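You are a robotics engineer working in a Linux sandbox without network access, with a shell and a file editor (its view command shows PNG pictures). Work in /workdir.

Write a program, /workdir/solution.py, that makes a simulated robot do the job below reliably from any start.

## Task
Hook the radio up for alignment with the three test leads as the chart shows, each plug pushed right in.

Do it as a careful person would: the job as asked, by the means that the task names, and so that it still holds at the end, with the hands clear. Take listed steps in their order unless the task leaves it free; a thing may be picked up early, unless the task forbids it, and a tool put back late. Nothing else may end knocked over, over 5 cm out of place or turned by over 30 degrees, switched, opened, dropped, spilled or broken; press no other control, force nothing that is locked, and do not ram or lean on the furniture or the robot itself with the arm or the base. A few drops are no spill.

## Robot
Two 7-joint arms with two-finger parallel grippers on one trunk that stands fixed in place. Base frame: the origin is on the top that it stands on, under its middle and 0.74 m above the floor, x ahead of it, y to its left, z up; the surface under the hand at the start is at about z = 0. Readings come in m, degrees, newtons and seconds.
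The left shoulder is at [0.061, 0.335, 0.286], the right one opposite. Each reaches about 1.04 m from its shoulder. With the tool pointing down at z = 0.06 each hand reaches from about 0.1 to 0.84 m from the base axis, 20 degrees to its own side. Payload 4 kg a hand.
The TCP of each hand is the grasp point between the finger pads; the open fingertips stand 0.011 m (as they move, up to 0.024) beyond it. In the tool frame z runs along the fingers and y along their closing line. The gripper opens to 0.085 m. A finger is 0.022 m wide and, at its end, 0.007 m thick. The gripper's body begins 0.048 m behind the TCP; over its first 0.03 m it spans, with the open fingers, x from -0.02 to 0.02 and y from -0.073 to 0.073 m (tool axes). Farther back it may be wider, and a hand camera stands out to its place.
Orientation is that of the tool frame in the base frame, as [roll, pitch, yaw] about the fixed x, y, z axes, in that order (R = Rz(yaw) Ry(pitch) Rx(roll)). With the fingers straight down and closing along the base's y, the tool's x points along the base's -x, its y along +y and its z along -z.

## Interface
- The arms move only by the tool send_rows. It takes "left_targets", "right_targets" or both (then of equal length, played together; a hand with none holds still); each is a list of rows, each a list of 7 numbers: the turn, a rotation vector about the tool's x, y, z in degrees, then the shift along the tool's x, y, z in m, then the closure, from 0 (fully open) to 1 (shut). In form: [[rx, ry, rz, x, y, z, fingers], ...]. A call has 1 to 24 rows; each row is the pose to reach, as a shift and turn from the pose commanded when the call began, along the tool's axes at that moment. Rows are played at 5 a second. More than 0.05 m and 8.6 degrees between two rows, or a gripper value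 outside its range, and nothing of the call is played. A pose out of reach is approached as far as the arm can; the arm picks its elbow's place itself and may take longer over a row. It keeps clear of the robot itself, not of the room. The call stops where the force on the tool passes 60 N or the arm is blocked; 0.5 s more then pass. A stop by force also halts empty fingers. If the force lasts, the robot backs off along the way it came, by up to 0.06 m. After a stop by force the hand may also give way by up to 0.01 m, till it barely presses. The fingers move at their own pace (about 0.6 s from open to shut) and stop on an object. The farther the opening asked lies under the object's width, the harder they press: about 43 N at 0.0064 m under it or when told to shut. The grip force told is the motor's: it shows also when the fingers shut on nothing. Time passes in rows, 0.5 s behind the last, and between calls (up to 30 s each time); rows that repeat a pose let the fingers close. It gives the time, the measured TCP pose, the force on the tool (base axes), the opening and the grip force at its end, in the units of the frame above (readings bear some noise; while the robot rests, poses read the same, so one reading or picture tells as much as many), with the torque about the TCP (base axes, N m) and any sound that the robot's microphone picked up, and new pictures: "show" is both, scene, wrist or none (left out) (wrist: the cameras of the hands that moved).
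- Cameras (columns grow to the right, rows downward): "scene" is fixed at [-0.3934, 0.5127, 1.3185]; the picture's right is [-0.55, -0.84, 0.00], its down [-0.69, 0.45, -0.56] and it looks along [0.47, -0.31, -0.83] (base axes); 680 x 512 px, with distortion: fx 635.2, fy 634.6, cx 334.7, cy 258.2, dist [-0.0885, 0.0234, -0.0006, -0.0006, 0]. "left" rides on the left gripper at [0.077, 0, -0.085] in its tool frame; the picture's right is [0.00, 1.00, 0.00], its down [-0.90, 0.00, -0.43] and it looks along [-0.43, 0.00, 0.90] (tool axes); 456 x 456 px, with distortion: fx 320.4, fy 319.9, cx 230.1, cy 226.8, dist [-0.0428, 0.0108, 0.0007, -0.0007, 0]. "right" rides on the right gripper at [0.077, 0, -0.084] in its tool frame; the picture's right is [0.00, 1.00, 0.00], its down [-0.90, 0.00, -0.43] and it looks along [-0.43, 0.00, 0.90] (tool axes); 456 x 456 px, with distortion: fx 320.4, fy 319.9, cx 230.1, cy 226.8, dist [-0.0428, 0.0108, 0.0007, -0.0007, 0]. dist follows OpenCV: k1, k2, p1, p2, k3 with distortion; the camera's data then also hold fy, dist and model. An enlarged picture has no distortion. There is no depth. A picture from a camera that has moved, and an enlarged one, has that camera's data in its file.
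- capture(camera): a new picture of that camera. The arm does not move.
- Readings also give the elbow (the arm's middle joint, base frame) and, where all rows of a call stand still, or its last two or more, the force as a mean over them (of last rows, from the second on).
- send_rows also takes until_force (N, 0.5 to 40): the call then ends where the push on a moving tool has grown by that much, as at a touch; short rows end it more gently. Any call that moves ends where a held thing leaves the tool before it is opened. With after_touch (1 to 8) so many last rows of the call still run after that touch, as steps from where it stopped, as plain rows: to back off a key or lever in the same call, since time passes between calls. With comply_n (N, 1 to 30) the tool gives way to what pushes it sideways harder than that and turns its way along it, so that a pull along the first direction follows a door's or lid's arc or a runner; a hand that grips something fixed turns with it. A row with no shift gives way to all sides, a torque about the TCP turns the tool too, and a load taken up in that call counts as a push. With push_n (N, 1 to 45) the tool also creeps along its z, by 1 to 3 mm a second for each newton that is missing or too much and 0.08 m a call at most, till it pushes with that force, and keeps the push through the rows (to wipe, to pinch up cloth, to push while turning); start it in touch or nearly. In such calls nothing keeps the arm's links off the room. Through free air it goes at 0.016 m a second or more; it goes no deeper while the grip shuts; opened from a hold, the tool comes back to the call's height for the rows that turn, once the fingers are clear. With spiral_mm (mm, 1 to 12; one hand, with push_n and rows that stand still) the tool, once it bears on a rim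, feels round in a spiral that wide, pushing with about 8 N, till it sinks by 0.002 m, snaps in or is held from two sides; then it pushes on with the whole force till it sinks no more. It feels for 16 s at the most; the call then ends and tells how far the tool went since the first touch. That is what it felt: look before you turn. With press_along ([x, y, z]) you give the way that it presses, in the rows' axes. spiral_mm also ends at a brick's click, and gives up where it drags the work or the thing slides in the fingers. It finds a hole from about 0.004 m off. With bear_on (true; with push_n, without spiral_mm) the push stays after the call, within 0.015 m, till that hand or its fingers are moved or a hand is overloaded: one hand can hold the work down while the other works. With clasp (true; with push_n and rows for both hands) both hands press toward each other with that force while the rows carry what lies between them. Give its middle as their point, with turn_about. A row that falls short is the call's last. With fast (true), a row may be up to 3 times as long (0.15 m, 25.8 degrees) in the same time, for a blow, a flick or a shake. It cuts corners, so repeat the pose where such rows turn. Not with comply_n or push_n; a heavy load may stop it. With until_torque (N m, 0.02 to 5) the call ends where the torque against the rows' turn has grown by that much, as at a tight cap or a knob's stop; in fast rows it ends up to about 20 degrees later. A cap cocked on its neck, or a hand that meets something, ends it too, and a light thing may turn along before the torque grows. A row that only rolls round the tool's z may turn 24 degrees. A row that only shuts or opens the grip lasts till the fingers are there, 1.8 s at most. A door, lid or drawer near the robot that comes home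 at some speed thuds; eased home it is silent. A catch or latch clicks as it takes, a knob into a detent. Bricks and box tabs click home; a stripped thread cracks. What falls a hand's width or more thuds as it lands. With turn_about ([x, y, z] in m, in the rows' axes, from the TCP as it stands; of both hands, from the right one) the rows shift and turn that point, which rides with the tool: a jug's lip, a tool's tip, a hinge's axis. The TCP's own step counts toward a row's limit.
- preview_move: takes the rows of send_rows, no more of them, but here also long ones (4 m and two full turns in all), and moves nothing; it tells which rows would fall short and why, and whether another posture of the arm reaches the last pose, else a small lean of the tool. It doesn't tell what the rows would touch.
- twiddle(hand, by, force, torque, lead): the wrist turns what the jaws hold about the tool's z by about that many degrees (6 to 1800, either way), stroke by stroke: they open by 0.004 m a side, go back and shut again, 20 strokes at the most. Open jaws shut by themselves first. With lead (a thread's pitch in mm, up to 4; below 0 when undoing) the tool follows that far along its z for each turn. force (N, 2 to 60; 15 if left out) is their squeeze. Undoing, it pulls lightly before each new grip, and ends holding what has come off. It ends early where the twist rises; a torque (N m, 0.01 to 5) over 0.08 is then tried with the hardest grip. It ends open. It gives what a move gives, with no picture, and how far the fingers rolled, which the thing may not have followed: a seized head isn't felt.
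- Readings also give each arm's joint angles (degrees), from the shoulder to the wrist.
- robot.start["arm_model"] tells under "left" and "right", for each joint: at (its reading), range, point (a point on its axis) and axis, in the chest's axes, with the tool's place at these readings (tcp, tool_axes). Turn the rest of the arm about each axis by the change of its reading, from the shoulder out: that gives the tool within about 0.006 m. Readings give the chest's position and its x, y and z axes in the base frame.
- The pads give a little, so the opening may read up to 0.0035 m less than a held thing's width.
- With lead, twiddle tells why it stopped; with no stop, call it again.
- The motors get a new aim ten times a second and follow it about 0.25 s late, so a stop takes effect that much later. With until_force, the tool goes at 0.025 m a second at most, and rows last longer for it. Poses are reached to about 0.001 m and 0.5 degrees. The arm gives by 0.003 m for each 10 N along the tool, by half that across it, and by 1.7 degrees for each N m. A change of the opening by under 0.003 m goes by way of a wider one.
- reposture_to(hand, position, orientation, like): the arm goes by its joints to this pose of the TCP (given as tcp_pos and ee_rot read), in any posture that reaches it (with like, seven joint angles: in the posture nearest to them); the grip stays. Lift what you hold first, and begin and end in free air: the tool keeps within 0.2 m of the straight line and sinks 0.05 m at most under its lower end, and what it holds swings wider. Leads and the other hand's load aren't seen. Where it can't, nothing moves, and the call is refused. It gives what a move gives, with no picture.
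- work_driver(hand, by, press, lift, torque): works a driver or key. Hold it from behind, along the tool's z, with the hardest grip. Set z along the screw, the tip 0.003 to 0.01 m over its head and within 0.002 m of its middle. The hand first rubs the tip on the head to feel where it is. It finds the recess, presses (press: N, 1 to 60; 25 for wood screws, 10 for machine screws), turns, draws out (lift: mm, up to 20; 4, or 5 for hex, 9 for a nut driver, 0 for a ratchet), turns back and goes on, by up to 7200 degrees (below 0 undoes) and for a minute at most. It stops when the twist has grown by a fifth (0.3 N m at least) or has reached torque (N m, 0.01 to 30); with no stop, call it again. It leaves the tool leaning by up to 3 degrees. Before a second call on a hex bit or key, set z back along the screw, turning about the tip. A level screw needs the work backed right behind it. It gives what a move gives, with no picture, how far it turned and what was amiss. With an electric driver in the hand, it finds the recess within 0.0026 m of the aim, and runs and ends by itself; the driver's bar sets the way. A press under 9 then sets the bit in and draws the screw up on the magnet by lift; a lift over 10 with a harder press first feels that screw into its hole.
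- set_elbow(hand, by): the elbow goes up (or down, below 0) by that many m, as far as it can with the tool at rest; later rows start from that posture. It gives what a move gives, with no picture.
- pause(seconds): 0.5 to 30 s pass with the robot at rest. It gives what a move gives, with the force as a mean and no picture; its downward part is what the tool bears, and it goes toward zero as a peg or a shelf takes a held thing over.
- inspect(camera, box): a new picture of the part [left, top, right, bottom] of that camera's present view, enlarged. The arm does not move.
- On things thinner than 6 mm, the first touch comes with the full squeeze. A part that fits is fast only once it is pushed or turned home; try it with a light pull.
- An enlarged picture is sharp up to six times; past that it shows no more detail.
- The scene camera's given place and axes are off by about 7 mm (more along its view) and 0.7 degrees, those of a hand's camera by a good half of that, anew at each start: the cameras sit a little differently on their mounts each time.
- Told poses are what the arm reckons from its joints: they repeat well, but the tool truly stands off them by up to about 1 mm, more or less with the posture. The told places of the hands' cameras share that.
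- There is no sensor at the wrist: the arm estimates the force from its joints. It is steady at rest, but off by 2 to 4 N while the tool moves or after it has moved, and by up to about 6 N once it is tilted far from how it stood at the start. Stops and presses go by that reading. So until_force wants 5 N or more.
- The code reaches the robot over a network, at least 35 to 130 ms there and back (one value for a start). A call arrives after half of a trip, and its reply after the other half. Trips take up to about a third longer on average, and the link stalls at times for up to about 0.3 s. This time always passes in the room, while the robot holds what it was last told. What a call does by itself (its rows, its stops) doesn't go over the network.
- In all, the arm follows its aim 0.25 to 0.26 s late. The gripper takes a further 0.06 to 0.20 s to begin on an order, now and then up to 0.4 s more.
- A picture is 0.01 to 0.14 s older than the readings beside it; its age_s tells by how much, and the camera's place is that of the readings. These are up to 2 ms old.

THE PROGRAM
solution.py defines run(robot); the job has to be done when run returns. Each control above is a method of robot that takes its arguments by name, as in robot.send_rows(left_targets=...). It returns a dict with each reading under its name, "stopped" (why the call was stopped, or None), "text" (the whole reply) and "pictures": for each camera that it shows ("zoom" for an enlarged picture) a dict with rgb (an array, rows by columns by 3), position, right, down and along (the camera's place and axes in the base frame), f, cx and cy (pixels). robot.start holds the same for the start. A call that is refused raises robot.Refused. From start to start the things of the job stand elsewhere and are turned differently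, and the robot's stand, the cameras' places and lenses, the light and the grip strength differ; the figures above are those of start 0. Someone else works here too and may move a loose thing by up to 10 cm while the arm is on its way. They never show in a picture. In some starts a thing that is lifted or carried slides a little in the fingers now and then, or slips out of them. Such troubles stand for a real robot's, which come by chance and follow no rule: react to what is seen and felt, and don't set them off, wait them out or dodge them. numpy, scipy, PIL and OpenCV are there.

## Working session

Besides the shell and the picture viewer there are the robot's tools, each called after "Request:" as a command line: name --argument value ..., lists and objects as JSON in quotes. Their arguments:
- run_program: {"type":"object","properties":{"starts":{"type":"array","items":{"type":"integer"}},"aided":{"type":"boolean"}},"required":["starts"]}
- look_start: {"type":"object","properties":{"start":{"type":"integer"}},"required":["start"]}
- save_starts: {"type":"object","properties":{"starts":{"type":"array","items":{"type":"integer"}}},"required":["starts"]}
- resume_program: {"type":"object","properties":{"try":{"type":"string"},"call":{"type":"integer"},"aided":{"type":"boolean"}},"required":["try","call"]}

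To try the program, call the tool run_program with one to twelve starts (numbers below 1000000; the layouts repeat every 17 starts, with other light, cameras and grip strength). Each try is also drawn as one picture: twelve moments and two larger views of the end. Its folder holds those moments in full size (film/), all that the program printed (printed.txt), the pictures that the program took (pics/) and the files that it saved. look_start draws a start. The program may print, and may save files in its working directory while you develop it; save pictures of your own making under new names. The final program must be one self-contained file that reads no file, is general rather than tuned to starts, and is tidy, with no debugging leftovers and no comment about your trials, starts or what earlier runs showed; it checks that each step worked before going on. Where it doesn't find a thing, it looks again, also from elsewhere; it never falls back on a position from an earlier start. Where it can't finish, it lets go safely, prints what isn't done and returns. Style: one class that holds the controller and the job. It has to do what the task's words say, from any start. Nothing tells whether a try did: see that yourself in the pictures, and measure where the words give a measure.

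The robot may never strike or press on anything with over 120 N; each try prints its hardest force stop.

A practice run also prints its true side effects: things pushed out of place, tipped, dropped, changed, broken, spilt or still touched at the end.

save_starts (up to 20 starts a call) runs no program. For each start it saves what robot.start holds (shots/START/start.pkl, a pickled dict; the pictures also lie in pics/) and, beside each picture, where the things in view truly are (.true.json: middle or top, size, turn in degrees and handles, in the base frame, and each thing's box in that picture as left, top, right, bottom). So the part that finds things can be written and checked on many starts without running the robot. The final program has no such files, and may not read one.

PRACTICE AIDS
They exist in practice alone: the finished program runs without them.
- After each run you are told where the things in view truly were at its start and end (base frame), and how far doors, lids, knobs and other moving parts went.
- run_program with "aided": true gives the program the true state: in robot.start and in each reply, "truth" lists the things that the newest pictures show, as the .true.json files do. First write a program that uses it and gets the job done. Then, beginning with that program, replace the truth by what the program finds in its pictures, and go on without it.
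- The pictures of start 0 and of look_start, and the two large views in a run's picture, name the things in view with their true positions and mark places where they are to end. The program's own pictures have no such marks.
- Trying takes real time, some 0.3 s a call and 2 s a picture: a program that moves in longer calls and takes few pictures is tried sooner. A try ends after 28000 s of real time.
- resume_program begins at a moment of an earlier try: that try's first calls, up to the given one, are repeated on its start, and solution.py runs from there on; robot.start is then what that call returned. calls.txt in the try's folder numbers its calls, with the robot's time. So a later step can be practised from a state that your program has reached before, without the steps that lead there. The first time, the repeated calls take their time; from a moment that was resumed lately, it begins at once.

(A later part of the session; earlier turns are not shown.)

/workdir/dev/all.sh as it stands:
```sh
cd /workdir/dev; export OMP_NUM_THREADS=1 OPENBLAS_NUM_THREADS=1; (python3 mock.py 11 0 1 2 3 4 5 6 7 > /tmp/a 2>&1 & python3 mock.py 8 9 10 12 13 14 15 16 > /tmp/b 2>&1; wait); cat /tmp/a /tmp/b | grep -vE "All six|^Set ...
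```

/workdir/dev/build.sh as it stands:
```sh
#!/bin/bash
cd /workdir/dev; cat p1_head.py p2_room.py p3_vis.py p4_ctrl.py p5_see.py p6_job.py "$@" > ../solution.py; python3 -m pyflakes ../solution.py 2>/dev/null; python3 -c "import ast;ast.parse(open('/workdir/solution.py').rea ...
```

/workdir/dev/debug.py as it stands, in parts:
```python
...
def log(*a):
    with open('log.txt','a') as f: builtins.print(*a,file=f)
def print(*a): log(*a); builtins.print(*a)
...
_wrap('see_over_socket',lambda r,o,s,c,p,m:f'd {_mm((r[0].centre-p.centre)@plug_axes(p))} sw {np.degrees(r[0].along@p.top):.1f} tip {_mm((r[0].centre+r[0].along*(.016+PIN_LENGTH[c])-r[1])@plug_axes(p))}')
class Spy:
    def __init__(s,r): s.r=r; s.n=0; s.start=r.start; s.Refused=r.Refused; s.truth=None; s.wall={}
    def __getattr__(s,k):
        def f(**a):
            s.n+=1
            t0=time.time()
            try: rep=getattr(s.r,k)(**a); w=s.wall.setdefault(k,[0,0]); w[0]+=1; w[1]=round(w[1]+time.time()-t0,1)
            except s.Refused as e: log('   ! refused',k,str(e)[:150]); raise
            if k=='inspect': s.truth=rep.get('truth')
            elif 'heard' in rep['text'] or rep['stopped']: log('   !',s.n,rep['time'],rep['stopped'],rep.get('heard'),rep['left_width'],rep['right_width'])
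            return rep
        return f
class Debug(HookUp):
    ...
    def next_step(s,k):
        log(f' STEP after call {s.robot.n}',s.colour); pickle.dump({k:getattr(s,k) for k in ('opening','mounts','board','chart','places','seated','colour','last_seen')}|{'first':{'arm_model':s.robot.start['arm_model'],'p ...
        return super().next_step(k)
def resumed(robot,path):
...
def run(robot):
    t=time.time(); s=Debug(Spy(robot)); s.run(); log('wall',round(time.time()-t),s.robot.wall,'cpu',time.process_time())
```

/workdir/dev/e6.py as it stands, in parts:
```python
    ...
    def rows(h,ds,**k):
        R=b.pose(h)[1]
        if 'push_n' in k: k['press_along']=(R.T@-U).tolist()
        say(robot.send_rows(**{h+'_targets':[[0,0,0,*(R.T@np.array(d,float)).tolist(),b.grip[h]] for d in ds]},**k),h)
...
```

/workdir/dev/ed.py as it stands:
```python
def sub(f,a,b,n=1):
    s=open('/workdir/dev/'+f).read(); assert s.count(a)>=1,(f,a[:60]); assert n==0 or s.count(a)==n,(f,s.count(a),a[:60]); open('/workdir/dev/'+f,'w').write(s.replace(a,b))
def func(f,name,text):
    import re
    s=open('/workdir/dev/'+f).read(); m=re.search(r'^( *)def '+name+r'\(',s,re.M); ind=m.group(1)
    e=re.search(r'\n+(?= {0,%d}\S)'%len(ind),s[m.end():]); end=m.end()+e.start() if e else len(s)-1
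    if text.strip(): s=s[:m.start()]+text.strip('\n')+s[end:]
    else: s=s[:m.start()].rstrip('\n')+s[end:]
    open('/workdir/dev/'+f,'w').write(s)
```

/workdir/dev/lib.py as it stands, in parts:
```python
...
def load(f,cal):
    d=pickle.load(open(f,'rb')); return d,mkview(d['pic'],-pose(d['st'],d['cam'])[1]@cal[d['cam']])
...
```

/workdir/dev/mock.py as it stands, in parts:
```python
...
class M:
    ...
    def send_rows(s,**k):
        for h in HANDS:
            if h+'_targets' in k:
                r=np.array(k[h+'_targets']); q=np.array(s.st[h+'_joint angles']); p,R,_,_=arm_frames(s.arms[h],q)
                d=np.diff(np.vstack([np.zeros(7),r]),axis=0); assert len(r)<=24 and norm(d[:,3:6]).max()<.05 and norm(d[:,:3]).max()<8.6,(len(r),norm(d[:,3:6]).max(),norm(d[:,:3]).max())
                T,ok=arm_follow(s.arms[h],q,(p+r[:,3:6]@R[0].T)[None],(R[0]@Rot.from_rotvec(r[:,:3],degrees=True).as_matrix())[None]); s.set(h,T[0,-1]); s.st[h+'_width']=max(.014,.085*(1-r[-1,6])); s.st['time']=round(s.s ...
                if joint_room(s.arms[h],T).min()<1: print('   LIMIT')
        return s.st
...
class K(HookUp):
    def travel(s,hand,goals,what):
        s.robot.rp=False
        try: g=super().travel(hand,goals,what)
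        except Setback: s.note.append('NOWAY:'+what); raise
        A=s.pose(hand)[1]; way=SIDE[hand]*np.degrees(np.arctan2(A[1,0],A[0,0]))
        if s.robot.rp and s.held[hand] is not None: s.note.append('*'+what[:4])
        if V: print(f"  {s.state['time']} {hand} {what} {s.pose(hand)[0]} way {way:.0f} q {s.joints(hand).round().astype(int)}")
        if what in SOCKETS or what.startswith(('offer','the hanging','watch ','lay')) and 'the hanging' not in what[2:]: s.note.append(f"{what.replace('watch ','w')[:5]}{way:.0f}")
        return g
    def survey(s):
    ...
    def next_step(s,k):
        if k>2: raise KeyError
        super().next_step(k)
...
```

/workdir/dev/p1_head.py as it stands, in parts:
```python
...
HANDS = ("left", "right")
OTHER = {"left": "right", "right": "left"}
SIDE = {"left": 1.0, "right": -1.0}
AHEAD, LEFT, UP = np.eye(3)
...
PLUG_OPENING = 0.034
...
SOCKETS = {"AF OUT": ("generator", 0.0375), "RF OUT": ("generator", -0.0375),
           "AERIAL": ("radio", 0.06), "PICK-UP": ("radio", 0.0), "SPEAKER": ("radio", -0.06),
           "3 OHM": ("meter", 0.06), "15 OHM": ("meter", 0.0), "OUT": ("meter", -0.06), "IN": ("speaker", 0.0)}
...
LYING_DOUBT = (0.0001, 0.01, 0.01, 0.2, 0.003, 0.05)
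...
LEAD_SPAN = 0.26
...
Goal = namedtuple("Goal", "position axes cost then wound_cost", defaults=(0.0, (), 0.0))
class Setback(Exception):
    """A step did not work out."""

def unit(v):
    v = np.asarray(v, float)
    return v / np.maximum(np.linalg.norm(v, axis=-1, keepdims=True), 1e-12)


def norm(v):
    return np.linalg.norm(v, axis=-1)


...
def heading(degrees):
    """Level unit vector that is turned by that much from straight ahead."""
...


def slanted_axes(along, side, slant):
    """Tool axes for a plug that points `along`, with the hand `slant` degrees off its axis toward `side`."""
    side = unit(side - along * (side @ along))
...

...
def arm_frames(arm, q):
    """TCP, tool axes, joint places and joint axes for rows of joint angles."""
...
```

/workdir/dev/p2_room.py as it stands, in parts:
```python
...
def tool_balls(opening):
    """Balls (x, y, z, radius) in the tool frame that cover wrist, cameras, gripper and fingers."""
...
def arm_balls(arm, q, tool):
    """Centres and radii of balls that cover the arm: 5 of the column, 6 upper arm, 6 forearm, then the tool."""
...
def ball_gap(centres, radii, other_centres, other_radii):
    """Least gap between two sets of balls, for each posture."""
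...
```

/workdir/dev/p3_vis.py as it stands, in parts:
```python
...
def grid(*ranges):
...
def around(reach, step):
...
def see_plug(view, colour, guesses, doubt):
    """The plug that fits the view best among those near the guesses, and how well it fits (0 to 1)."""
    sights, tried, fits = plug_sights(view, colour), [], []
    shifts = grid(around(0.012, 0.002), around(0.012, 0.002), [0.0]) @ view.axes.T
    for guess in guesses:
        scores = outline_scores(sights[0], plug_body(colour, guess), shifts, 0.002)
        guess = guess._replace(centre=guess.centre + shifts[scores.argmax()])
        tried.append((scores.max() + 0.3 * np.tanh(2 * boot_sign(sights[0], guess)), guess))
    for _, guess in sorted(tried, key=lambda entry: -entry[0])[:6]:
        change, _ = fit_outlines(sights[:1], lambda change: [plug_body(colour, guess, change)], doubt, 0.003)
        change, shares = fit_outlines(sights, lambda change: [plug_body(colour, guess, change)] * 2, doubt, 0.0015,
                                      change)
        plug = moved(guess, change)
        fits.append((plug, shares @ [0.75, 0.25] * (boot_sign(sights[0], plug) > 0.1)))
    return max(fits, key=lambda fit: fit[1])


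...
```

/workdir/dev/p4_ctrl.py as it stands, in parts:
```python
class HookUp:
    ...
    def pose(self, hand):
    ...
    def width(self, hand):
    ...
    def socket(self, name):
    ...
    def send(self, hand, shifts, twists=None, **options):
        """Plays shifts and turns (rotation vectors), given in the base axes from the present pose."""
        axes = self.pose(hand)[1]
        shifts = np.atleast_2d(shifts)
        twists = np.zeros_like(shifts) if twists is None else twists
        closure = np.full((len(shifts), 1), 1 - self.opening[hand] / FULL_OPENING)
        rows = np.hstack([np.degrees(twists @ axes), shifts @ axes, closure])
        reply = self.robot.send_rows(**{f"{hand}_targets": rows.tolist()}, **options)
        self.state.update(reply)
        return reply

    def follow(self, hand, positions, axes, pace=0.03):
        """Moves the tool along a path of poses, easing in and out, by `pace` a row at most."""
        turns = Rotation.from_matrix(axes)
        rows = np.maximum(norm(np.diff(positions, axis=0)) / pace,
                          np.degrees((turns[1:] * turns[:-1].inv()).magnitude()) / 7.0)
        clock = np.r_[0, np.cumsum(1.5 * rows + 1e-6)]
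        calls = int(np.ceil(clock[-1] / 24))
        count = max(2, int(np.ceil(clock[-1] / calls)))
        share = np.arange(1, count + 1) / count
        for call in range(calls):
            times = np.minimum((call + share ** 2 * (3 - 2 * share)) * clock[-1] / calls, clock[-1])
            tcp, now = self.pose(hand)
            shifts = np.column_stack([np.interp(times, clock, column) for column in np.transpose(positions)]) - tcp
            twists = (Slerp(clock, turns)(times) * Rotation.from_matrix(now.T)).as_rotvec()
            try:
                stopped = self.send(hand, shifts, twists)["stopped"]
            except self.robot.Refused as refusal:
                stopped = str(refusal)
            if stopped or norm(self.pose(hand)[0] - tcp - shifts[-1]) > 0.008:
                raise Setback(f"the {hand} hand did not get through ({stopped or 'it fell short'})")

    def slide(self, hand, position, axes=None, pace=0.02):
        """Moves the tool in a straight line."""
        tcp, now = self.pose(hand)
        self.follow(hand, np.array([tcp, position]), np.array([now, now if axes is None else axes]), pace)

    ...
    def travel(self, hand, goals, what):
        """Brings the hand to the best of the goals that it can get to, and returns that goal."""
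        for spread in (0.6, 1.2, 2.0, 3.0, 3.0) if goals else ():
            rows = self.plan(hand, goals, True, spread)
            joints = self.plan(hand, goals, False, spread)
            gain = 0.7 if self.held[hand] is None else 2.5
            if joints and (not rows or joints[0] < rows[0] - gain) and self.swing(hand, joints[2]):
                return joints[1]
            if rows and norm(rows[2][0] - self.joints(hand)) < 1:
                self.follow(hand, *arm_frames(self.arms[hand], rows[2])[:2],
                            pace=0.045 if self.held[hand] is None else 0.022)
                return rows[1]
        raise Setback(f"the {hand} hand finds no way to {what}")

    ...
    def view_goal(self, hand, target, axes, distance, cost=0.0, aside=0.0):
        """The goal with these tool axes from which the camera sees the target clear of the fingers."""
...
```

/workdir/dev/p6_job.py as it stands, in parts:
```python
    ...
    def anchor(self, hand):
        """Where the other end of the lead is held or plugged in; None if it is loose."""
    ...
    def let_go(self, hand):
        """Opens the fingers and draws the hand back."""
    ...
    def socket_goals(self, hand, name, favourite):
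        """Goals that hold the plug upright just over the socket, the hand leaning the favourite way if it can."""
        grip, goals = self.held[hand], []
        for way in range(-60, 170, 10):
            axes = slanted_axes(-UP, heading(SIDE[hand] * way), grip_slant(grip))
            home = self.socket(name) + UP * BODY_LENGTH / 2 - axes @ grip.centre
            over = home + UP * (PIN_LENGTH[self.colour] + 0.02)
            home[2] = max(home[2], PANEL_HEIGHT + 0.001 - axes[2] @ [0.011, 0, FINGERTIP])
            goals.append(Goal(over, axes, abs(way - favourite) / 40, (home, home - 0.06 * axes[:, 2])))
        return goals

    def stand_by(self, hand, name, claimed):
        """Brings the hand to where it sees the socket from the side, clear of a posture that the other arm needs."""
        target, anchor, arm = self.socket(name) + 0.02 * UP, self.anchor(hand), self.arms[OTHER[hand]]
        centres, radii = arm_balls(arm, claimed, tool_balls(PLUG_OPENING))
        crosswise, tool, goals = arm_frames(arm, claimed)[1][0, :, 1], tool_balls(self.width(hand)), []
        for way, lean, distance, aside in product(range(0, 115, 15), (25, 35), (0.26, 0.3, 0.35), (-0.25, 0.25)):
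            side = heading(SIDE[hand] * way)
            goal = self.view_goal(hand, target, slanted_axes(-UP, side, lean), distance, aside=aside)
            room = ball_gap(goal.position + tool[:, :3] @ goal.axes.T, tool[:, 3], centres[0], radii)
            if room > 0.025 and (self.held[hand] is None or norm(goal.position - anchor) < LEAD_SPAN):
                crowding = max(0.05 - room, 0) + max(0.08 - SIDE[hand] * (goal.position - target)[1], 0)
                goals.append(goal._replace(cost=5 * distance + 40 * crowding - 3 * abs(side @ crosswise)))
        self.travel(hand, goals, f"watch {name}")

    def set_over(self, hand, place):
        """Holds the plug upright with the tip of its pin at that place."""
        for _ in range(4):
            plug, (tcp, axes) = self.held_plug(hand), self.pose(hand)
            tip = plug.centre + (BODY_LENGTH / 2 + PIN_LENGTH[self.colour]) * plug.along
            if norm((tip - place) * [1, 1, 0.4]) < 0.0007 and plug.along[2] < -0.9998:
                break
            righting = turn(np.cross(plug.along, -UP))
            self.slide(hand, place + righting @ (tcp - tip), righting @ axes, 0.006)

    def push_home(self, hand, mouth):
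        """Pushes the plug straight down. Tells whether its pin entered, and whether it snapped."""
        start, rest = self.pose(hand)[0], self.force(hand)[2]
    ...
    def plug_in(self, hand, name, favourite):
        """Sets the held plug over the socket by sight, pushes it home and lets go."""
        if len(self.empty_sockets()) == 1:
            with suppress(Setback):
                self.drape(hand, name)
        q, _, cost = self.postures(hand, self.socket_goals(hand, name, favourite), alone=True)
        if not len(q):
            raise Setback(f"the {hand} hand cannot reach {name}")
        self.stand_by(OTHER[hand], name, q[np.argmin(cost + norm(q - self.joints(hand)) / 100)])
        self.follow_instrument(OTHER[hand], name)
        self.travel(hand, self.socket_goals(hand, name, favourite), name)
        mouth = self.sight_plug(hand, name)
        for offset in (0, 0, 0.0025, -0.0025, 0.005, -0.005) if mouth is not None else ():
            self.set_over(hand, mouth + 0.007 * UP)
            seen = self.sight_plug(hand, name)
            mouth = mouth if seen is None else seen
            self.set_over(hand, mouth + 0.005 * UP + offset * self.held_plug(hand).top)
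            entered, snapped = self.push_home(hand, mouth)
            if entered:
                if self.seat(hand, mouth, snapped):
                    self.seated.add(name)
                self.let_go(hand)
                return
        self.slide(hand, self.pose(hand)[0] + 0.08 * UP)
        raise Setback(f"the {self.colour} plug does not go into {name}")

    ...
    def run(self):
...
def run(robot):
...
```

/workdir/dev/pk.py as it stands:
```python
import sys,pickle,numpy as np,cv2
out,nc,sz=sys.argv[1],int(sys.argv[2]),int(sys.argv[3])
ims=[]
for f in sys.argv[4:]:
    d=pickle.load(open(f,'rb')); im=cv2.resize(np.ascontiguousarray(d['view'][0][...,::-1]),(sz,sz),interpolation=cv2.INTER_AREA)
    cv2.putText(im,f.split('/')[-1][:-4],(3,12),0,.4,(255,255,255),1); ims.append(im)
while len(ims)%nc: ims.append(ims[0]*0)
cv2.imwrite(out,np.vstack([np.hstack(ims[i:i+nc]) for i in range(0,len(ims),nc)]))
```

Request:
run_program --starts '[28]' --aided true

```text
start 28: the program ran to its end; ended at 652 s after 399 calls; force stops 0; side effects: none; picture: runs/017_start28/film.png
truly, at the start (base frame, m): red test lead middle [0.381, 0.43, 0.003]; red plug middle [0.292, 0.502, 0.007], turned -112.0 degrees; red plug middle [0.266, 0.452, 0.007], turned -114.0 degrees; yellow test lead middle [0.385, 0.387, 0.005]; yellow plug middle [0.26, 0.407, 0.007], turned -91.0 degrees; yellow plug middle [0.264, 0.351, 0.007], turned -84.0 degrees; blue test lead middle [0.392, -0.584, 0.003]; hook-up chart middle [0.448, -0.056, 0.133], turned -87.0 degrees; output meter middle [0.231, -0.213, 0.046], turned -91.0 degrees; test board middle [0.232, -0.106, 0.006], turned -91.0 degrees; portable radio middle [0.233, -0.018, 0.046], turned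 -91.0 degrees; signal generator middle [0.236, 0.162, 0.046], turned -91.0 degrees; test speaker middle [0.229, -0.383, 0.04], turned -91.0 degrees
truly, at the end (base frame, m): red test lead middle [0.248, 0.074, 0.101]; red plug middle [0.195, 0.123, 0.084], turned 111.0 degrees; red plug middle [0.195, 0.043, 0.084], turned 18.0 degrees; yellow test lead middle [0.278, -0.128, 0.126]; yellow plug middle [0.324, -0.155, 0.007], turned 179.0 degrees; yellow plug middle [0.178, -0.117, 0.129], turned -75.0 degrees; blue test lead middle [0.18, -0.27, 0.097]; blue plug middle [0.137, -0.155, 0.107], turned 130.0 degrees; blue plug middle [0.19, -0.385, 0.074], turned 64.0 degrees; test speaker middle [0.23, -0.388, 0.04], turned -94.0 degrees; signal generator middle [0.236, 0.161, 0.046], turned -91.0 degrees; output meter middle [0.208, -0.128, 0.091], turned -138.0 degrees
Setback: something is in the way of the grip on the blue plug.
Setback: the right hand did not get through (stopped in row 11 (right hand): the arm was blocked; the commanded pose is now the measured one).
Setback: the right hand did not get through (stopped in row 4 (right hand): the arm was blocked; the commanded pose is now the measured one).
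Setback: the right hand did not get through (stopped in row 5 (right hand): the arm was blocked; the commanded pose is now the measured one).
Setback: the right hand did not get through (stopped in row 4 (left hand): the held thing left the tool; the commanded pose is now the measured one).
Setback: the right hand did not get through (it fell short).
Setback: the right hand did not get through (it fell short).
Setback: the right hand did not get through (it fell short).
Setback: the yellow plug is not where it was.
Setback: the yellow plug is not where it was.
Setback: the yellow plug is not where it was.
Setback: the yellow plug is not where it was.
Setback: the yellow plug is not where it was.
Setback: the yellow plug is not where it was.
Setback: the yellow plug is not where it was.
Not done: yellow plug in SPEAKER
```

```bash
cd /workdir/runs; cat > ../dev/brief.sh <<'E'
for d in "$@"; do echo "== $d"; grep -E "^  #|Setback|Stopped|refused|push|^wall|^   ! " $d/log.txt | grep -v "None snap" | sed -E 's/ q \[.*\] w/ w/; s/ cpu [0-9.]*$//' | cut -c1-170; done
E
d=$(ls -d 0* | tail -1); bash ../dev/brief.sh $d
```

```text
== 017_start28
  #0 3.5 left look over the bench [0.149 0.18  0.384] way 180 w 0.0853
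  #2 6.9 right look over the bench [ 0.205 -0.18   0.395] way 180 w 0.0853
  #4 13.6 left its rest [0.298 0.451 0.339] way -90 w 0.0853
  #5 23.2 right look for the blue lead [ 0.182 -0.588  0.349] way -0 w 0.0853
  #11 38.2 right the blue plug [ 0.313 -0.607  0.068] way -173 w 0.0344
Setback: something is in the way of the grip on the blue plug.
  #18 49.2 right look for the blue lead [ 0.31  -0.534  0.349] way 120 w 0.0853
  #23 55.8 right the blue plug [ 0.312 -0.601  0.068] way -172 w 0.0344
  #28 71.4 right lift the lead [ 0.28  -0.593  0.529] way -170 w 0.0139
  #30 76.5 right offer the lead [ 0.239 -0.307  0.53 ] way 120 w 0.0139
  #32 87.0 left watch the hanging plug [ 0.286 -0.179  0.346] way 75 w 0.0605
  #38 90.6 left the hanging plug [ 0.268 -0.228  0.256] way 75 w 0.0605
  #45 100.8 right bring its plug down [ 0.277 -0.444  0.28 ] way 60 w 0.0139
  #48 103.6 left watch IN [ 0.181 -0.262  0.263] way 60 w 0.0139
  #50 107.2 right IN [ 0.207 -0.388  0.15 ] way 20 w 0.0139
   push True True [-0.   0.4 15.6]
  #68 130.7 left lay out the slack [ 0.371 -0.243  0.184] way 105 w 0.0139
  #69 132.6 right watch OUT [ 0.25  -0.352  0.235] way 15 w 0.0335
  #71 136.7 left OUT [ 0.195 -0.261  0.15 ] way 80 w 0.0139
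   push True True [ 0.3 -0.1 16. ]
  #88 159.7 right its rest [ 0.3  -0.45  0.34] way -0 w 0.0335
  #90 166.2 left look for the yellow lead [0.271 0.294 0.347] way 90 w 0.0853
  #95 174.2 left the yellow plug [0.307 0.401 0.067] way 179 w 0.0344
  #100 189.0 left lift the lead [0.284 0.424 0.53 ] way 150 w 0.0139
  #102 199.2 left offer the lead [ 0.3   -0.173  0.529] way 90 w 0.0139
  #105 205.5 right watch the hanging plug [ 0.324 -0.311  0.345] way 75 w 0.0595
  #110 209.9 right the hanging plug [ 0.325 -0.242  0.247] way 47 w 0.0595
  #117 220.2 left bring its plug down [ 0.318 -0.042  0.274] way 60 w 0.0139
  #120 224.0 left watch 15 OHM [ 0.152 -0.099  0.264] way 75 w 0.0139
  #122 228.6 right 15 OHM [ 0.203 -0.208  0.15 ] way -20 w 0.0139
   push True True [ 0.4  0.4 15.6]
  #140 251.5 left lay out the slack [ 0.364 -0.078  0.187] way 89 w 0.0139
   ! 143 255.3 stopped in row 11 (right hand): the arm was blocked; the commanded pose is now the measured one None 0.0139 0.0341
Setback: the right hand did not get through (stopped in row 11 (right hand): the arm was blocked; the commanded pose is now the measured one).
   ! 146 259.7 stopped in row 4 (right hand): the arm was blocked; the commanded pose is now the measured one None 0.0139 0.0341
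Setback: the right hand did not get through (stopped in row 4 (right hand): the arm was blocked; the commanded pose is now the measured one).
   ! 149 263.9 stopped in row 5 (right hand): the arm was blocked; the commanded pose is now the measured one None 0.0139 0.0341
Setback: the right hand did not get through (stopped in row 5 (right hand): the arm was blocked; the commanded pose is now the measured one).
   ! 152 267.6 stopped in row 4 (left hand): the held thing left the tool; the commanded pose is now the measured one None 0.0 0.0335
Setback: the right hand did not get through (stopped in row 4 (left hand): the held thing left the tool; the commanded pose is now the measured one).
  #154 275.6 left its rest [0.3   0.451 0.341] way 135 w 0.0341
  #156 281.8 right look for the yellow lead [ 0.31  -0.109  0.347] way -30 w 0.0853
  #164 290.7 right its rest [ 0.299 -0.451  0.342] way 46 w 0.0853
  #166 295.5 left look for the yellow lead [0.27  0.294 0.347] way 90 w 0.0853
  #173 303.3 right look for the yellow lead [ 0.296 -0.519  0.349] way 119 w 0.0853
  #179 309.8 left look for the yellow lead [0.148 0.025 0.347] way 60 w 0.0853
  #186 318.2 left its rest [0.302 0.45  0.339] way 135 w 0.0853
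Setback: the right hand did not get through (it fell short).
  #188 324.7 right look for the yellow lead [ 0.334 -0.004  0.353] way 60 w 0.0853
  #196 333.7 right its rest [ 0.296 -0.448  0.339] way 135 w 0.0853
  #197 336.9 left look for the yellow lead [0.271 0.294 0.347] way 90 w 0.0853
  #205 342.9 right look for the yellow lead [ 0.296 -0.519  0.348] way 120 w 0.0853
Setback: the right hand did not get through (it fell short).
  #212 358.5 right look for the yellow lead [ 0.234 -0.209  0.344] way 30 w 0.0853
  #218 367.4 right the yellow plug [ 0.263 -0.203  0.163] way -56 w 0.0344
  #224 383.3 right lay out the slack [ 0.373 -0.114  0.184] way 90 w 0.0139
  #226 386.6 left watch SPEAKER [0.169 0.015 0.277] way 60 w 0.0335
Setback: the right hand did not get through (it fell short).
   ! 230 394.9 stopped (right hand): the held thing left the tool; the commanded pose is now the measured one None 0.0335 0.0
  #231 400.6 right its rest [ 0.301 -0.45   0.339] way 135 w 0.0853
  #233 405.3 left look for the red lead [0.271 0.295 0.348] way 90 w 0.0849
  #238 412.6 left the red plug [0.328 0.483 0.068] way 158 w 0.0344
  #243 427.4 left lift the lead [0.281 0.484 0.53 ] way -170 w 0.0139
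  #245 434.9 left offer the lead [0.251 0.081 0.531] way 105 w 0.0136
  #248 440.5 right watch the hanging plug [ 0.285 -0.055  0.345] way 75 w 0.0605
  #253 444.5 right the hanging plug [0.263 0.003 0.241] way 75 w 0.0605
  #260 454.5 left bring its plug down [0.276 0.212 0.27 ] way 60 w 0.0139
  #263 457.2 right watch RF OUT [0.179 0.028 0.235] way 60 w 0.0149
  #265 461.0 left RF OUT [0.213 0.13  0.129] way 20 w 0.0139
   push True True [ 0.6  0.1 15.9]
  #282 481.5 right lay out the slack [ 0.377 -0.015  0.185] way 120 w 0.0149
  #283 483.6 left watch AERIAL [0.227 0.13  0.236] way 30 w 0.0335
  #285 489.1 right AERIAL [0.203 0.034 0.129] way 50 w 0.0149
   push True True [ 0.2  0.1 15.6]
  #299 506.6 left its rest [0.3   0.451 0.34 ] way 45 w 0.0335
  #301 513.2 right look for the yellow lead [ 0.146 -0.124  0.349] way -30 w 0.0849
  #305 520.6 right its rest [ 0.3   -0.45   0.339] way 45 w 0.0344
  #307 524.6 left look for the yellow lead [0.201 0.332 0.346] way 30 w 0.0853
  #316 533.1 right look for the yellow lead [ 0.192 -0.549  0.349] way 30 w 0.0853
  #321 540.9 left look for the yellow lead [0.144 0.163 0.347] way -60 w 0.0853
  #329 549.5 left its rest [0.301 0.45  0.34 ] way -0 w 0.0853
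  #330 553.2 right look for the yellow lead [ 0.171 -0.437  0.337] way -30 w 0.0853
  #335 557.6 left look for the yellow lead [0.36  0.341 0.348] way 0 w 0.0853
  #343 566.0 right look for the yellow lead [ 0.363 -0.52   0.35 ] way 30 w 0.0853
  #349 574.2 right look for the yellow lead [ 0.119 -0.171  0.349] way -60 w 0.0853
  #354 580.9 right the yellow plug [ 0.196 -0.119  0.206] way -64 w 0.0344
Setback: the yellow plug is not where it was.
  #357 586.5 right look for the yellow lead [ 0.142 -0.191  0.349] way -60 w 0.0849
  #361 591.7 right the yellow plug [ 0.196 -0.118  0.204] way -64 w 0.0344
Setback: the yellow plug is not where it was.
  #364 597.3 right look for the yellow lead [ 0.182 -0.2    0.349] way -90 w 0.0853
  #368 603.1 right the yellow plug [ 0.196 -0.119  0.206] way -64 w 0.0335
Setback: the yellow plug is not where it was.
  #371 608.5 right look for the yellow lead [ 0.144 -0.191  0.349] way -60 w 0.0849
  #375 613.6 right the yellow plug [ 0.197 -0.118  0.205] way -64 w 0.0335
Setback: the yellow plug is not where it was.
  #378 619.1 right look for the yellow lead [ 0.144 -0.192  0.349] way -60 w 0.0853
  #382 624.2 right the yellow plug [ 0.196 -0.12   0.205] way -64 w 0.0335
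Setback: the yellow plug is not where it was.
  #385 630.1 right look for the yellow lead [ 0.114 -0.164  0.349] way -30 w 0.0853
  #389 636.0 right the yellow plug [ 0.195 -0.119  0.206] way -65 w 0.0344
Setback: the yellow plug is not where it was.
  #392 641.4 right look for the yellow lead [ 0.142 -0.192  0.349] way -60 w 0.0853
  #396 646.7 right the yellow plug [ 0.196 -0.119  0.205] way -64 w 0.0344
Setback: the yellow plug is not where it was.
  #398 651.9 right its rest [ 0.301 -0.45   0.34 ] way 0 w 0.0344
wall 1516 {'send_rows': [207, 1149.6], 'inspect': [182, 214.3], 'pause': [7, 11.5], 'reposture_to': [3, 23.0]}
```

```bash
cd /workdir/runs/017_start28; grep -n -B6 -A1 "in the way" log.txt | cut -c1-150; sed -n '/^  #122/,/! 152/p' log.txt | grep -v -E "look|see_" | cut -c1-150; ls d07* d08* d12* d13* | tr '\n' ' '; python3 ../../dev/pk.py ../../dev/v.png 4 320 d071_foll* $(ls d08*seat*) d106* d122_foll* $(ls d12*sight*right* | head -1) $(ls d12*sight*left* | head -1) $(ls d13*seat*) $(ls d15*search* | head -1)
```

```text
15-    look 10 search right [([0.273, -0.541, 0.007], 90), ([0.266, -0.596, 0.007], 90)]
16-      see_plug [ 280.5 -547.3    7.8] [-0.99  0.13 -0.  ] 0.79
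17-  #11 38.2 right the blue plug [ 0.313 -0.607  0.068] way -173 q [ -14   68   36   74   -3   92 -141] w 0.0344 cpu 0.5
18-    look 15 look_again right [([0.273, -0.541, 0.007], 90), ([0.266, -0.596, 0.007], 90)]
19-      see_plug [ 273.4 -597.3    2.1] [-0.99  0.13  0.01] 0.77
20-   feel [1.3 0.5 4.1] [4.5 1.8 9.7]
21:Setback: something is in the way of the grip on the blue plug.
22- STEP after call 17 blue
  #122 228.6 right 15 OHM [ 0.203 -0.208  0.15 ] way -20 q [ 38  22  10 123  -9  66  -2] w 0.0139 cpu 0.5
      held right slant 29.5 [11.1 -0.2 -2.9]
      held right slant 29.7 [11.1 -0.1 -2.8]
   ! 134 242.2 None snap 0.0139 0.0139
   push True True [ 0.4  0.4 15.6]
 STEP after call 139 yellow
      held left slant 34.5 [6.  0.1 0.3]
  #140 251.5 left lay out the slack [ 0.364 -0.078  0.187] way 89 q [  28   25  -15  109  -34   31 -103] w 0.0139 cpu 0.4
   ! 143 255.3 stopped in row 11 (right hand): the arm was blocked; the commanded pose is now the measured one None 0.0139 0.0341
Setback: the right hand did not get through (stopped in row 11 (right hand): the arm was blocked; the commanded pose is now the measured one).
 STEP after call 143 yellow
      held left slant 49.2 [ 5.6 -0.3  0.5]
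   ! 146 259.7 stopped in row 4 (right hand): the arm was blocked; the commanded pose is now the measured one None 0.0139 0.0341
Setback: the right hand did not get through (stopped in row 4 (right hand): the arm was blocked; the commanded pose is now the measured one).
 STEP after call 146 yellow
      held left slant 50.4 [ 5.5 -0.2  0.8]
   ! 149 263.9 stopped in row 5 (right hand): the arm was blocked; the commanded pose is now the measured one None 0.0139 0.0341
Setback: the right hand did not get through (stopped in row 5 (right hand): the arm was blocked; the commanded pose is now the measured one).
 STEP after call 149 yellow
      held left slant 51.7 [ 5.6 -0.3  0.4]
   ! 152 267.6 stopped in row 4 (left hand): the held thing left the tool; the commanded pose is now the measured one None 0.0 0.0335
d071_follow_instrument_right.pkl d073_sight_plug_left.pkl d074_sight_plug_right.pkl d076_sight_plug_left.pkl d077_sight_plug_right.pkl d087_seat_left.pkl d120_grips_well_right.pkl d122_follow_instrument_left.pkl d124_sight_plug_right.pkl d125_sight_plug_left.pkl d129_sight_plug_right.pkl d130_sight_plug_left.pkl d138_seat_right.pkl Traceback (most recent call last):
  File "/workdir/runs/017_start28/../../dev/pk.py", line 5, in <module>
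    d=pickle.load(open(f,'rb')); im=cv2.resize(np.ascontiguousarray(d['view'][0][...,::-1]),(sz,sz),interpolation=cv2.INTER_AREA)
                  ~~~~^^^^^^^^
FileNotFoundError: [Errno 2] No such file or directory: 'd106*'
```

View /workdir/dev/v.png

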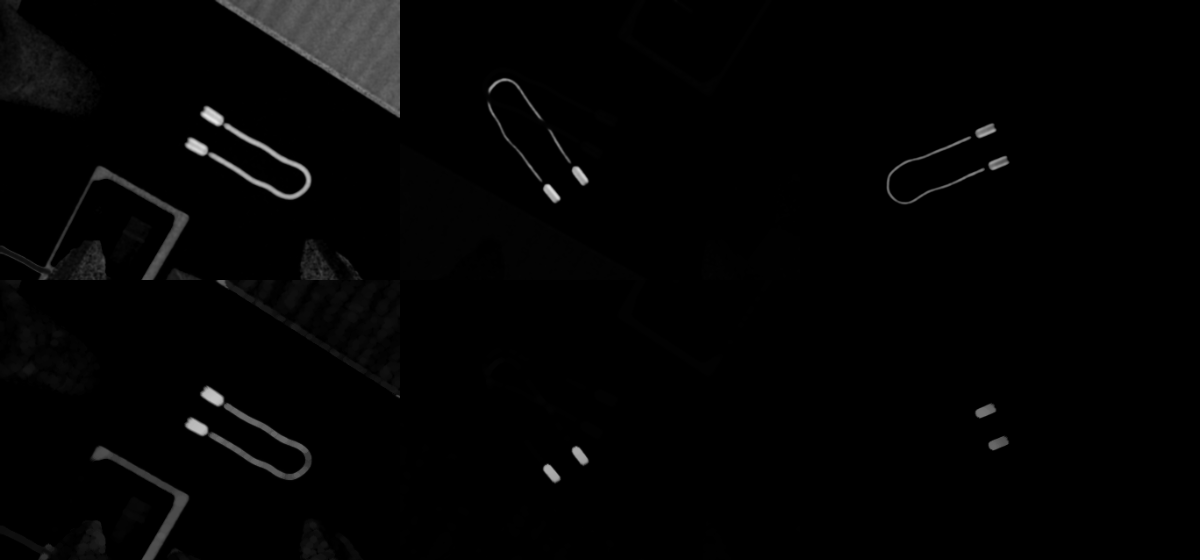

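```bash
cd /workdir/runs/017_start28; python3 ../../dev/pk.py ../../dev/v.png 4 320 d071_foll* d074* d087* d122_foll* d125* d138* $(ls d14*.pkl | head -1) $(ls d15*search* | head -1); python3 - <<'E'
import pickle,glob
for f in sorted(glob.glob('d0[789]*')+glob.glob('d1[2-4]*')):
    d=pickle.load(open(f,'rb')); print(f[:14],[(t['name'][:3],t['centre']) for t in d['truth'] if 'lead' in t['name'] and t['centre'][2]>.02 or 'meter' in t['name']],d['st']['right_tcp_pos'],d['st']['right_joint angles'] if f>'d138' else '')
E
```

```text
d071_follow_in [('blu', [0.296, -0.31, 0.14]), ('out', [0.231, -0.213, 0.046])] [0.2496, -0.3524, 0.2353] 
d073_sight_plu [('blu', [0.229, -0.309, 0.117]), ('out', [0.231, -0.213, 0.046])] [0.2497, -0.3524, 0.2351] 
d074_sight_plu [('blu', [0.229, -0.309, 0.117]), ('out', [0.231, -0.213, 0.046])] [0.2497, -0.3524, 0.2351] 
d076_sight_plu [('blu', [0.229, -0.309, 0.113]), ('out', [0.231, -0.213, 0.046])] [0.2496, -0.3524, 0.235] 
d077_sight_plu [('blu', [0.229, -0.309, 0.113]), ('out', [0.231, -0.213, 0.046])] [0.2496, -0.3524, 0.235] 
d087_seat_left [('blu', [0.237, -0.316, 0.102]), ('out', [0.231, -0.214, 0.046])] [0.2497, -0.3524, 0.2351] 
d092_search_le [('blu', [0.237, -0.316, 0.102]), ('out', [0.231, -0.214, 0.046])] [0.2999, -0.4496, 0.3401] 
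d093_search_le [('blu', [0.237, -0.316, 0.102]), ('out', [0.231, -0.214, 0.046])] [0.2999, -0.4496, 0.3401] 
d094_search_le [('blu', [0.237, -0.316, 0.102]), ('out', [0.231, -0.214, 0.046])] [0.2999, -0.4496, 0.3401] 
d097_look_agai [('blu', [0.237, -0.316, 0.102]), ('out', [0.231, -0.214, 0.046])] [0.3, -0.4496, 0.3401] 
d120_grips_wel [('yel', [0.324, -0.165, 0.313]), ('blu', [0.237, -0.316, 0.102]), ('out', [0.231, -0.214, 0.046])] [0.3077, -0.2311, 0.2108] 
d122_follow_in [('yel', [0.24, -0.18, 0.308]), ('blu', [0.237, -0.316, 0.102]), ('out', [0.231, -0.214, 0.046])] [0.3077, -0.2311, 0.2108] 
d124_sight_plu [('yel', [0.185, -0.202, 0.273]), ('blu', [0.237, -0.316, 0.102]), ('out', [0.231, -0.214, 0.046])] [0.2031, -0.2082, 0.1502] 
d125_sight_plu [('yel', [0.185, -0.202, 0.273]), ('blu', [0.237, -0.316, 0.102]), ('out', [0.231, -0.214, 0.046])] [0.2031, -0.2082, 0.1502] 
d129_sight_plu [('yel', [0.185, -0.204, 0.264]), ('blu', [0.237, -0.316, 0.102]), ('out', [0.231, -0.214, 0.046])] [0.2015, -0.2109, 0.1369] 
d130_sight_plu [('yel', [0.185, -0.204, 0.264]), ('blu', [0.237, -0.316, 0.102]), ('out', [0.231, -0.214, 0.046])] [0.2015, -0.2109, 0.1369] 
d138_seat_righ [('yel', [0.189, -0.202, 0.239]), ('blu', [0.237, -0.316, 0.102]), ('out', [0.231, -0.214, 0.046])] [0.2017, -0.2104, 0.0998] [37.0, 28.6, 8.6, 127.1, -10.6, 54.4, -0.1]
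d140_grips_wel [('yel', [0.206, -0.19, 0.236]), ('blu', [0.237, -0.316, 0.102]), ('out', [0.231, -0.214, 0.046])] [0.2297, -0.2011, 0.1519] [36.8, 23.8, 9.4, 119.0, -8.3, 67.1, -2.1]
d144_grips_wel [('yel', [0.285, -0.169, 0.258]), ('blu', [0.253, -0.32, 0.106]), ('out', [0.25, -0.199, 0.07])] [0.248, -0.1718, 0.2048] [28.3, 17.6, 18.4, 118.1, -24.9, 74.8, -26.6]
d147_grips_wel [('yel', [0.293, -0.169, 0.26]), ('blu', [0.256, -0.321, 0.105]), ('out', [0.257, -0.199, 0.07])] [0.2553, -0.1686, 0.2076] [27.5, 17.0, 18.1, 117.7, -25.6, 74.4, -27.4]
```

View /workdir/dev/v.png

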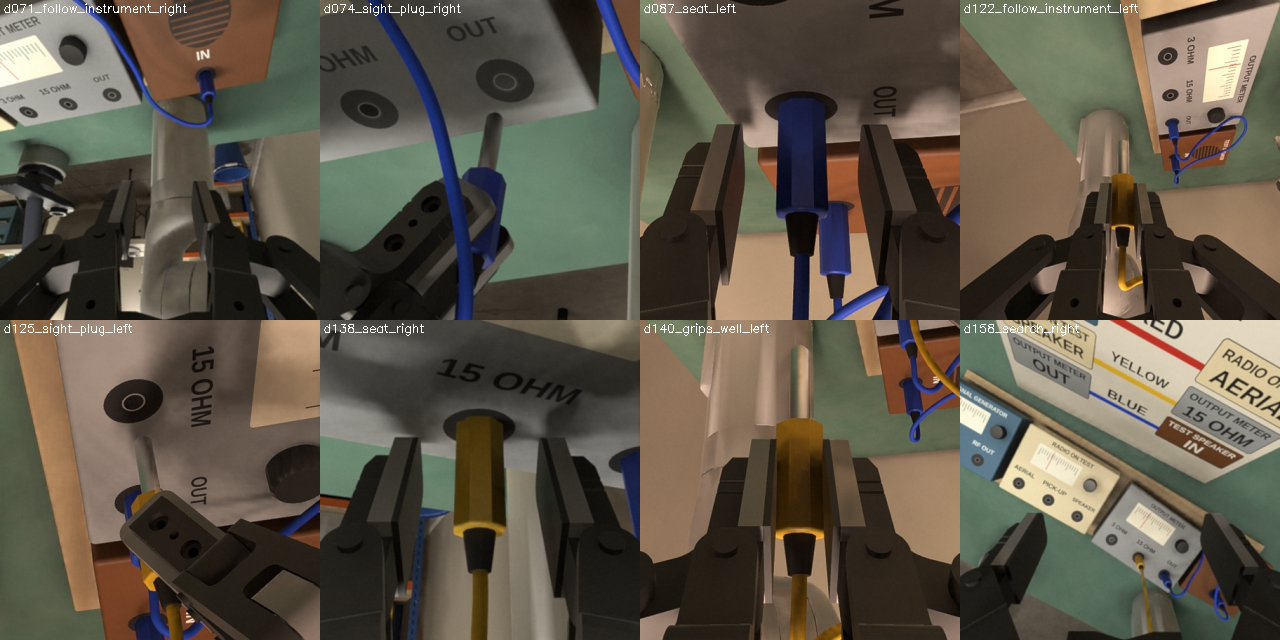

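```bash
cd /workdir/dev; export OMP_NUM_THREADS=1; python3 - <<'E'
from ed import *
sub('p3_vis.py','''    shifts = grid(around(0.012, 0.002), around(0.012, 0.002), [0.0]) @ view.axes.T
    for guess''','''    shifts = grid(around(0.012, 0.002), around(0.012, 0.002), [0.0])
    if doubt is not LYING_DOUBT:
        shifts = shifts @ view.axes.T
    for guess''')
func('p6_job.py','stand_by','''
    def stand_by(self, hand, name, claimed):
        """Brings the hand to where it sees the socket from the side, clear of a posture that the other arm needs.

        It stays far out to its own side, so that the cable has little slack to catch on the fingers.
        """
        target, arm = self.socket(name) + 0.02 * UP, self.arms[OTHER[hand]]
        centres, radii = arm_balls(arm, claimed, tool_balls(PLUG_OPENING))
        crosswise, tool, goals = arm_frames(arm, claimed)[1][0, :, 1], tool_balls(self.width(hand)), []
        ends, distances = ([], (0.37, 0.43)) if self.held[hand] is None else ([target, self.anchor(hand)], (0.25, 0.29, 0.33))
        for way, lean, distance, aside in product(range(0, 115, 15), (20, 35, 50), distances, (-0.35, 0, 0.35)):
            goal = self.view_goal(hand, target, slanted_axes(-UP, heading(SIDE[hand] * way), lean), distance, aside=aside)
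            room = ball_gap(goal.position + tool[:, :3] @ goal.axes.T, tool[:, 3], centres[0], radii)
            if room > 0.025 and all(norm(goal.position - end) < LEAD_SPAN for end in ends):
                sideways = abs(unit(goal.position + goal.axes @ self.mounts[hand][0] - target) @ crosswise)
                outward = min(SIDE[hand] * (goal.position - target)[1], 0.2)
                goals.append(goal._replace(cost=40 * max(0.05 - room, 0) - 15 * outward - 5 * sideways))
        self.travel(hand, goals, f"watch {name}")

    def withdraw(self, hand):
        """Takes the hand off a seated plug and out to its own side, away from the cable."""
        self.let_go(hand)
        tcp, axes = self.pose(hand)
        self.travel(hand, [Goal(tcp + [x, SIDE[hand] * y, z], axes, -20 * y)
                           for x, y, z in product((0.0, 0.04, 0.08), (0.04, 0.08, 0.12), (0.08, 0.14))], "withdraw")
''')
sub('p6_job.py','''                    self.seated.add(name)
                self.let_go(hand)
''','''                    self.seated.add(name)
                self.withdraw(hand)
''')
sub('p6_job.py','''            goals.append(Goal(over, axes, abs(way - favourite) / 40, (home''','''            cost = abs(way - favourite) / 40 + max(15 - way, 0) / 15
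            goals.append(Goal(over, axes, cost, (home''')
sub('p1_head.py','''def unit(v):''','''class Shortfall(Setback):
    """An arm did not get to a pose, though nothing stopped it."""


def unit(v):''')
sub('p4_ctrl.py','''            try:
                stopped = self.send(hand, shifts, twists)["stopped"]
            except self.robot.Refused as refusal:
                stopped = str(refusal)
            if stopped or norm(self.pose(hand)[0] - tcp - shifts[-1]) > 0.008:
                raise Setback(f"the {hand} hand did not get through ({stopped or 'it fell short'})")
''','''            stopped = self.send(hand, shifts, twists)["stopped"]
            made = self.pose(hand)[0] - tcp
            if stopped and "left the tool" not in stopped:
                back = shifts[:np.argmin(norm(shifts - made))][:-4:-1] - made
                self.send(hand, back if len(back) else -made)
            if stopped:
                raise Setback(stopped)
            if norm(made - shifts[-1]) > 0.008:
                raise Shortfall(f"the {hand} hand fell short")
''')
sub('p4_ctrl.py','''        reply = self.robot.send_rows(**{f"{hand}_targets": rows.tolist()}, **options)
''','''        try:
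            reply = self.robot.send_rows(**{f"{hand}_targets": rows.tolist()}, **options)
        except self.robot.Refused as refusal:
            raise Shortfall(f"a move of the {hand} hand was refused ({refusal})") from refusal
''')
sub('p4_ctrl.py','''                self.follow(hand, *arm_frames(self.arms[hand], rows[2])[:2],
                            pace=0.045 if self.held[hand] is None else 0.022)
                return rows[1]
''','''                with suppress(Shortfall):
                    self.follow(hand, *arm_frames(self.arms[hand], rows[2])[:2], pace)
                    return rows[1]
''')
sub('p4_ctrl.py','''            gain = 0.7 if self.held[hand] is None else 2.5
''','')
sub('p4_ctrl.py','''        for spread in (0.6''','''        gain, pace = (0.7, 0.045) if self.held[hand] is None else (2.5, 0.022)
        for spread in (0.6''')
sub('debug.py',"""            return rep
""","""            if k=='send_rows' and ('short' in rep['text'] or 'reach' in rep['text']): log('   ! text',s.n,[l[:200] for l in rep['text'].splitlines() if 'short' in l or 'reach' in l])
            if k=='send_rows' and max(norm(np.array(rep[h+'_ft_force'])) for h in HANDS)>9: log('    F',s.n,rep['left_ft_force'],rep['right_ft_force'])
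            if rep.get('time',0)>LIMIT: raise Cut
            return rep
""")
sub('debug.py',"class Spy:","LIMIT=700\nclass Cut(Exception): pass\nclass Spy:")
sub('debug.py',"""        return super().next_step(k)""","""        if k>3: raise Cut
        return super().next_step(k)""")
sub('debug.py',"""s=Debug(Spy(robot)); s.run(); log(""","""s=Debug(Spy(robot))
    try: s.run()
    except Cut: print('CUT')
    log(""")
sub('mock.py','''{way:.0f}")
        return g''','''{way:.0f}"+(f"/{abs(s.pose(hand)[0][1]-s.socket(what[6:])[1])*100:.0f},{s.pose(hand)[0][2]*100:.0f}" if what[6:] in SOCKETS else ''))
        return g''')
E
./build.sh debug.py; bash all.sh > /tmp/all; grep -E "FAIL|NOWAY|rror" /tmp/all; head -4 /tmp/all; tail -5 /tmp/all | head -1
```

```text
1470 ../solution.py
  1 11 -0.11 231.6 | out offer120 the h75 wIN45/19,24 IN50 lay o90 wOUT15/15,31 OUT90 | out offer90 the h45 w15 O45/19,24 15 OH10 lay o105 wSPEA30/20,26 SPEAK50 | out offer105 the h75 wRF O45/16,22 RF OU20 lay o105 wAERI45/22,26 AERIA30
  1 0 -0.11 241.8 | out offer120 the h75 wIN45/19,24 IN50 lay o90 wOUT15/15,31 OUT90 | out offer90 the h45 w15 O45/19,24 15 OH10 lay o105 wSPEA30/20,26 SPEAK50 | out offer105 the h75 wRF O45/16,22 RF OU20 lay o105 wAERI45/22,26 AERIA30
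  1 1 -0.12 234.6 | out offer120 the h75 wIN45/19,24 IN50 lay o105 wOUT15/15,31 OUT90 | out offer75 the h45 w15 O45/19,24 15 OH10 lay o105 wSPEA45/22,26 SPEAK50 | out offer105 the h75 wRF O30/17,24 RF OU20 lay o120 wAERI45/22,26 AERIA30
  1 2 0.06 238.6 | out offer120 the h75 wRF O45/16,22 RF OU20 lay o105 wAERI30/20,26 AERIA80 | out offer120 the h75 wIN45/19,24 IN20 lay o105 wOUT30/20,26 OUT60 | out offer105 the h60 wSPEA30/17,24 SPEAK20 lay o120 w15 O45/27,29 15 OH10
  1 12 -0.20 226.8 | out offer120 the h75 wIN45/19,24 IN50 lay o105 wOUT30/17,30 OUT60 | out offer75 the h45 w15 O45/19,24 15 OH10 lay o105 wSPEA30/20,26 SPEAK70 | out offer90 the h45 wAERI45/19,24 AERIA20 lay o120 wRF O30/20,26 RF OU30
```

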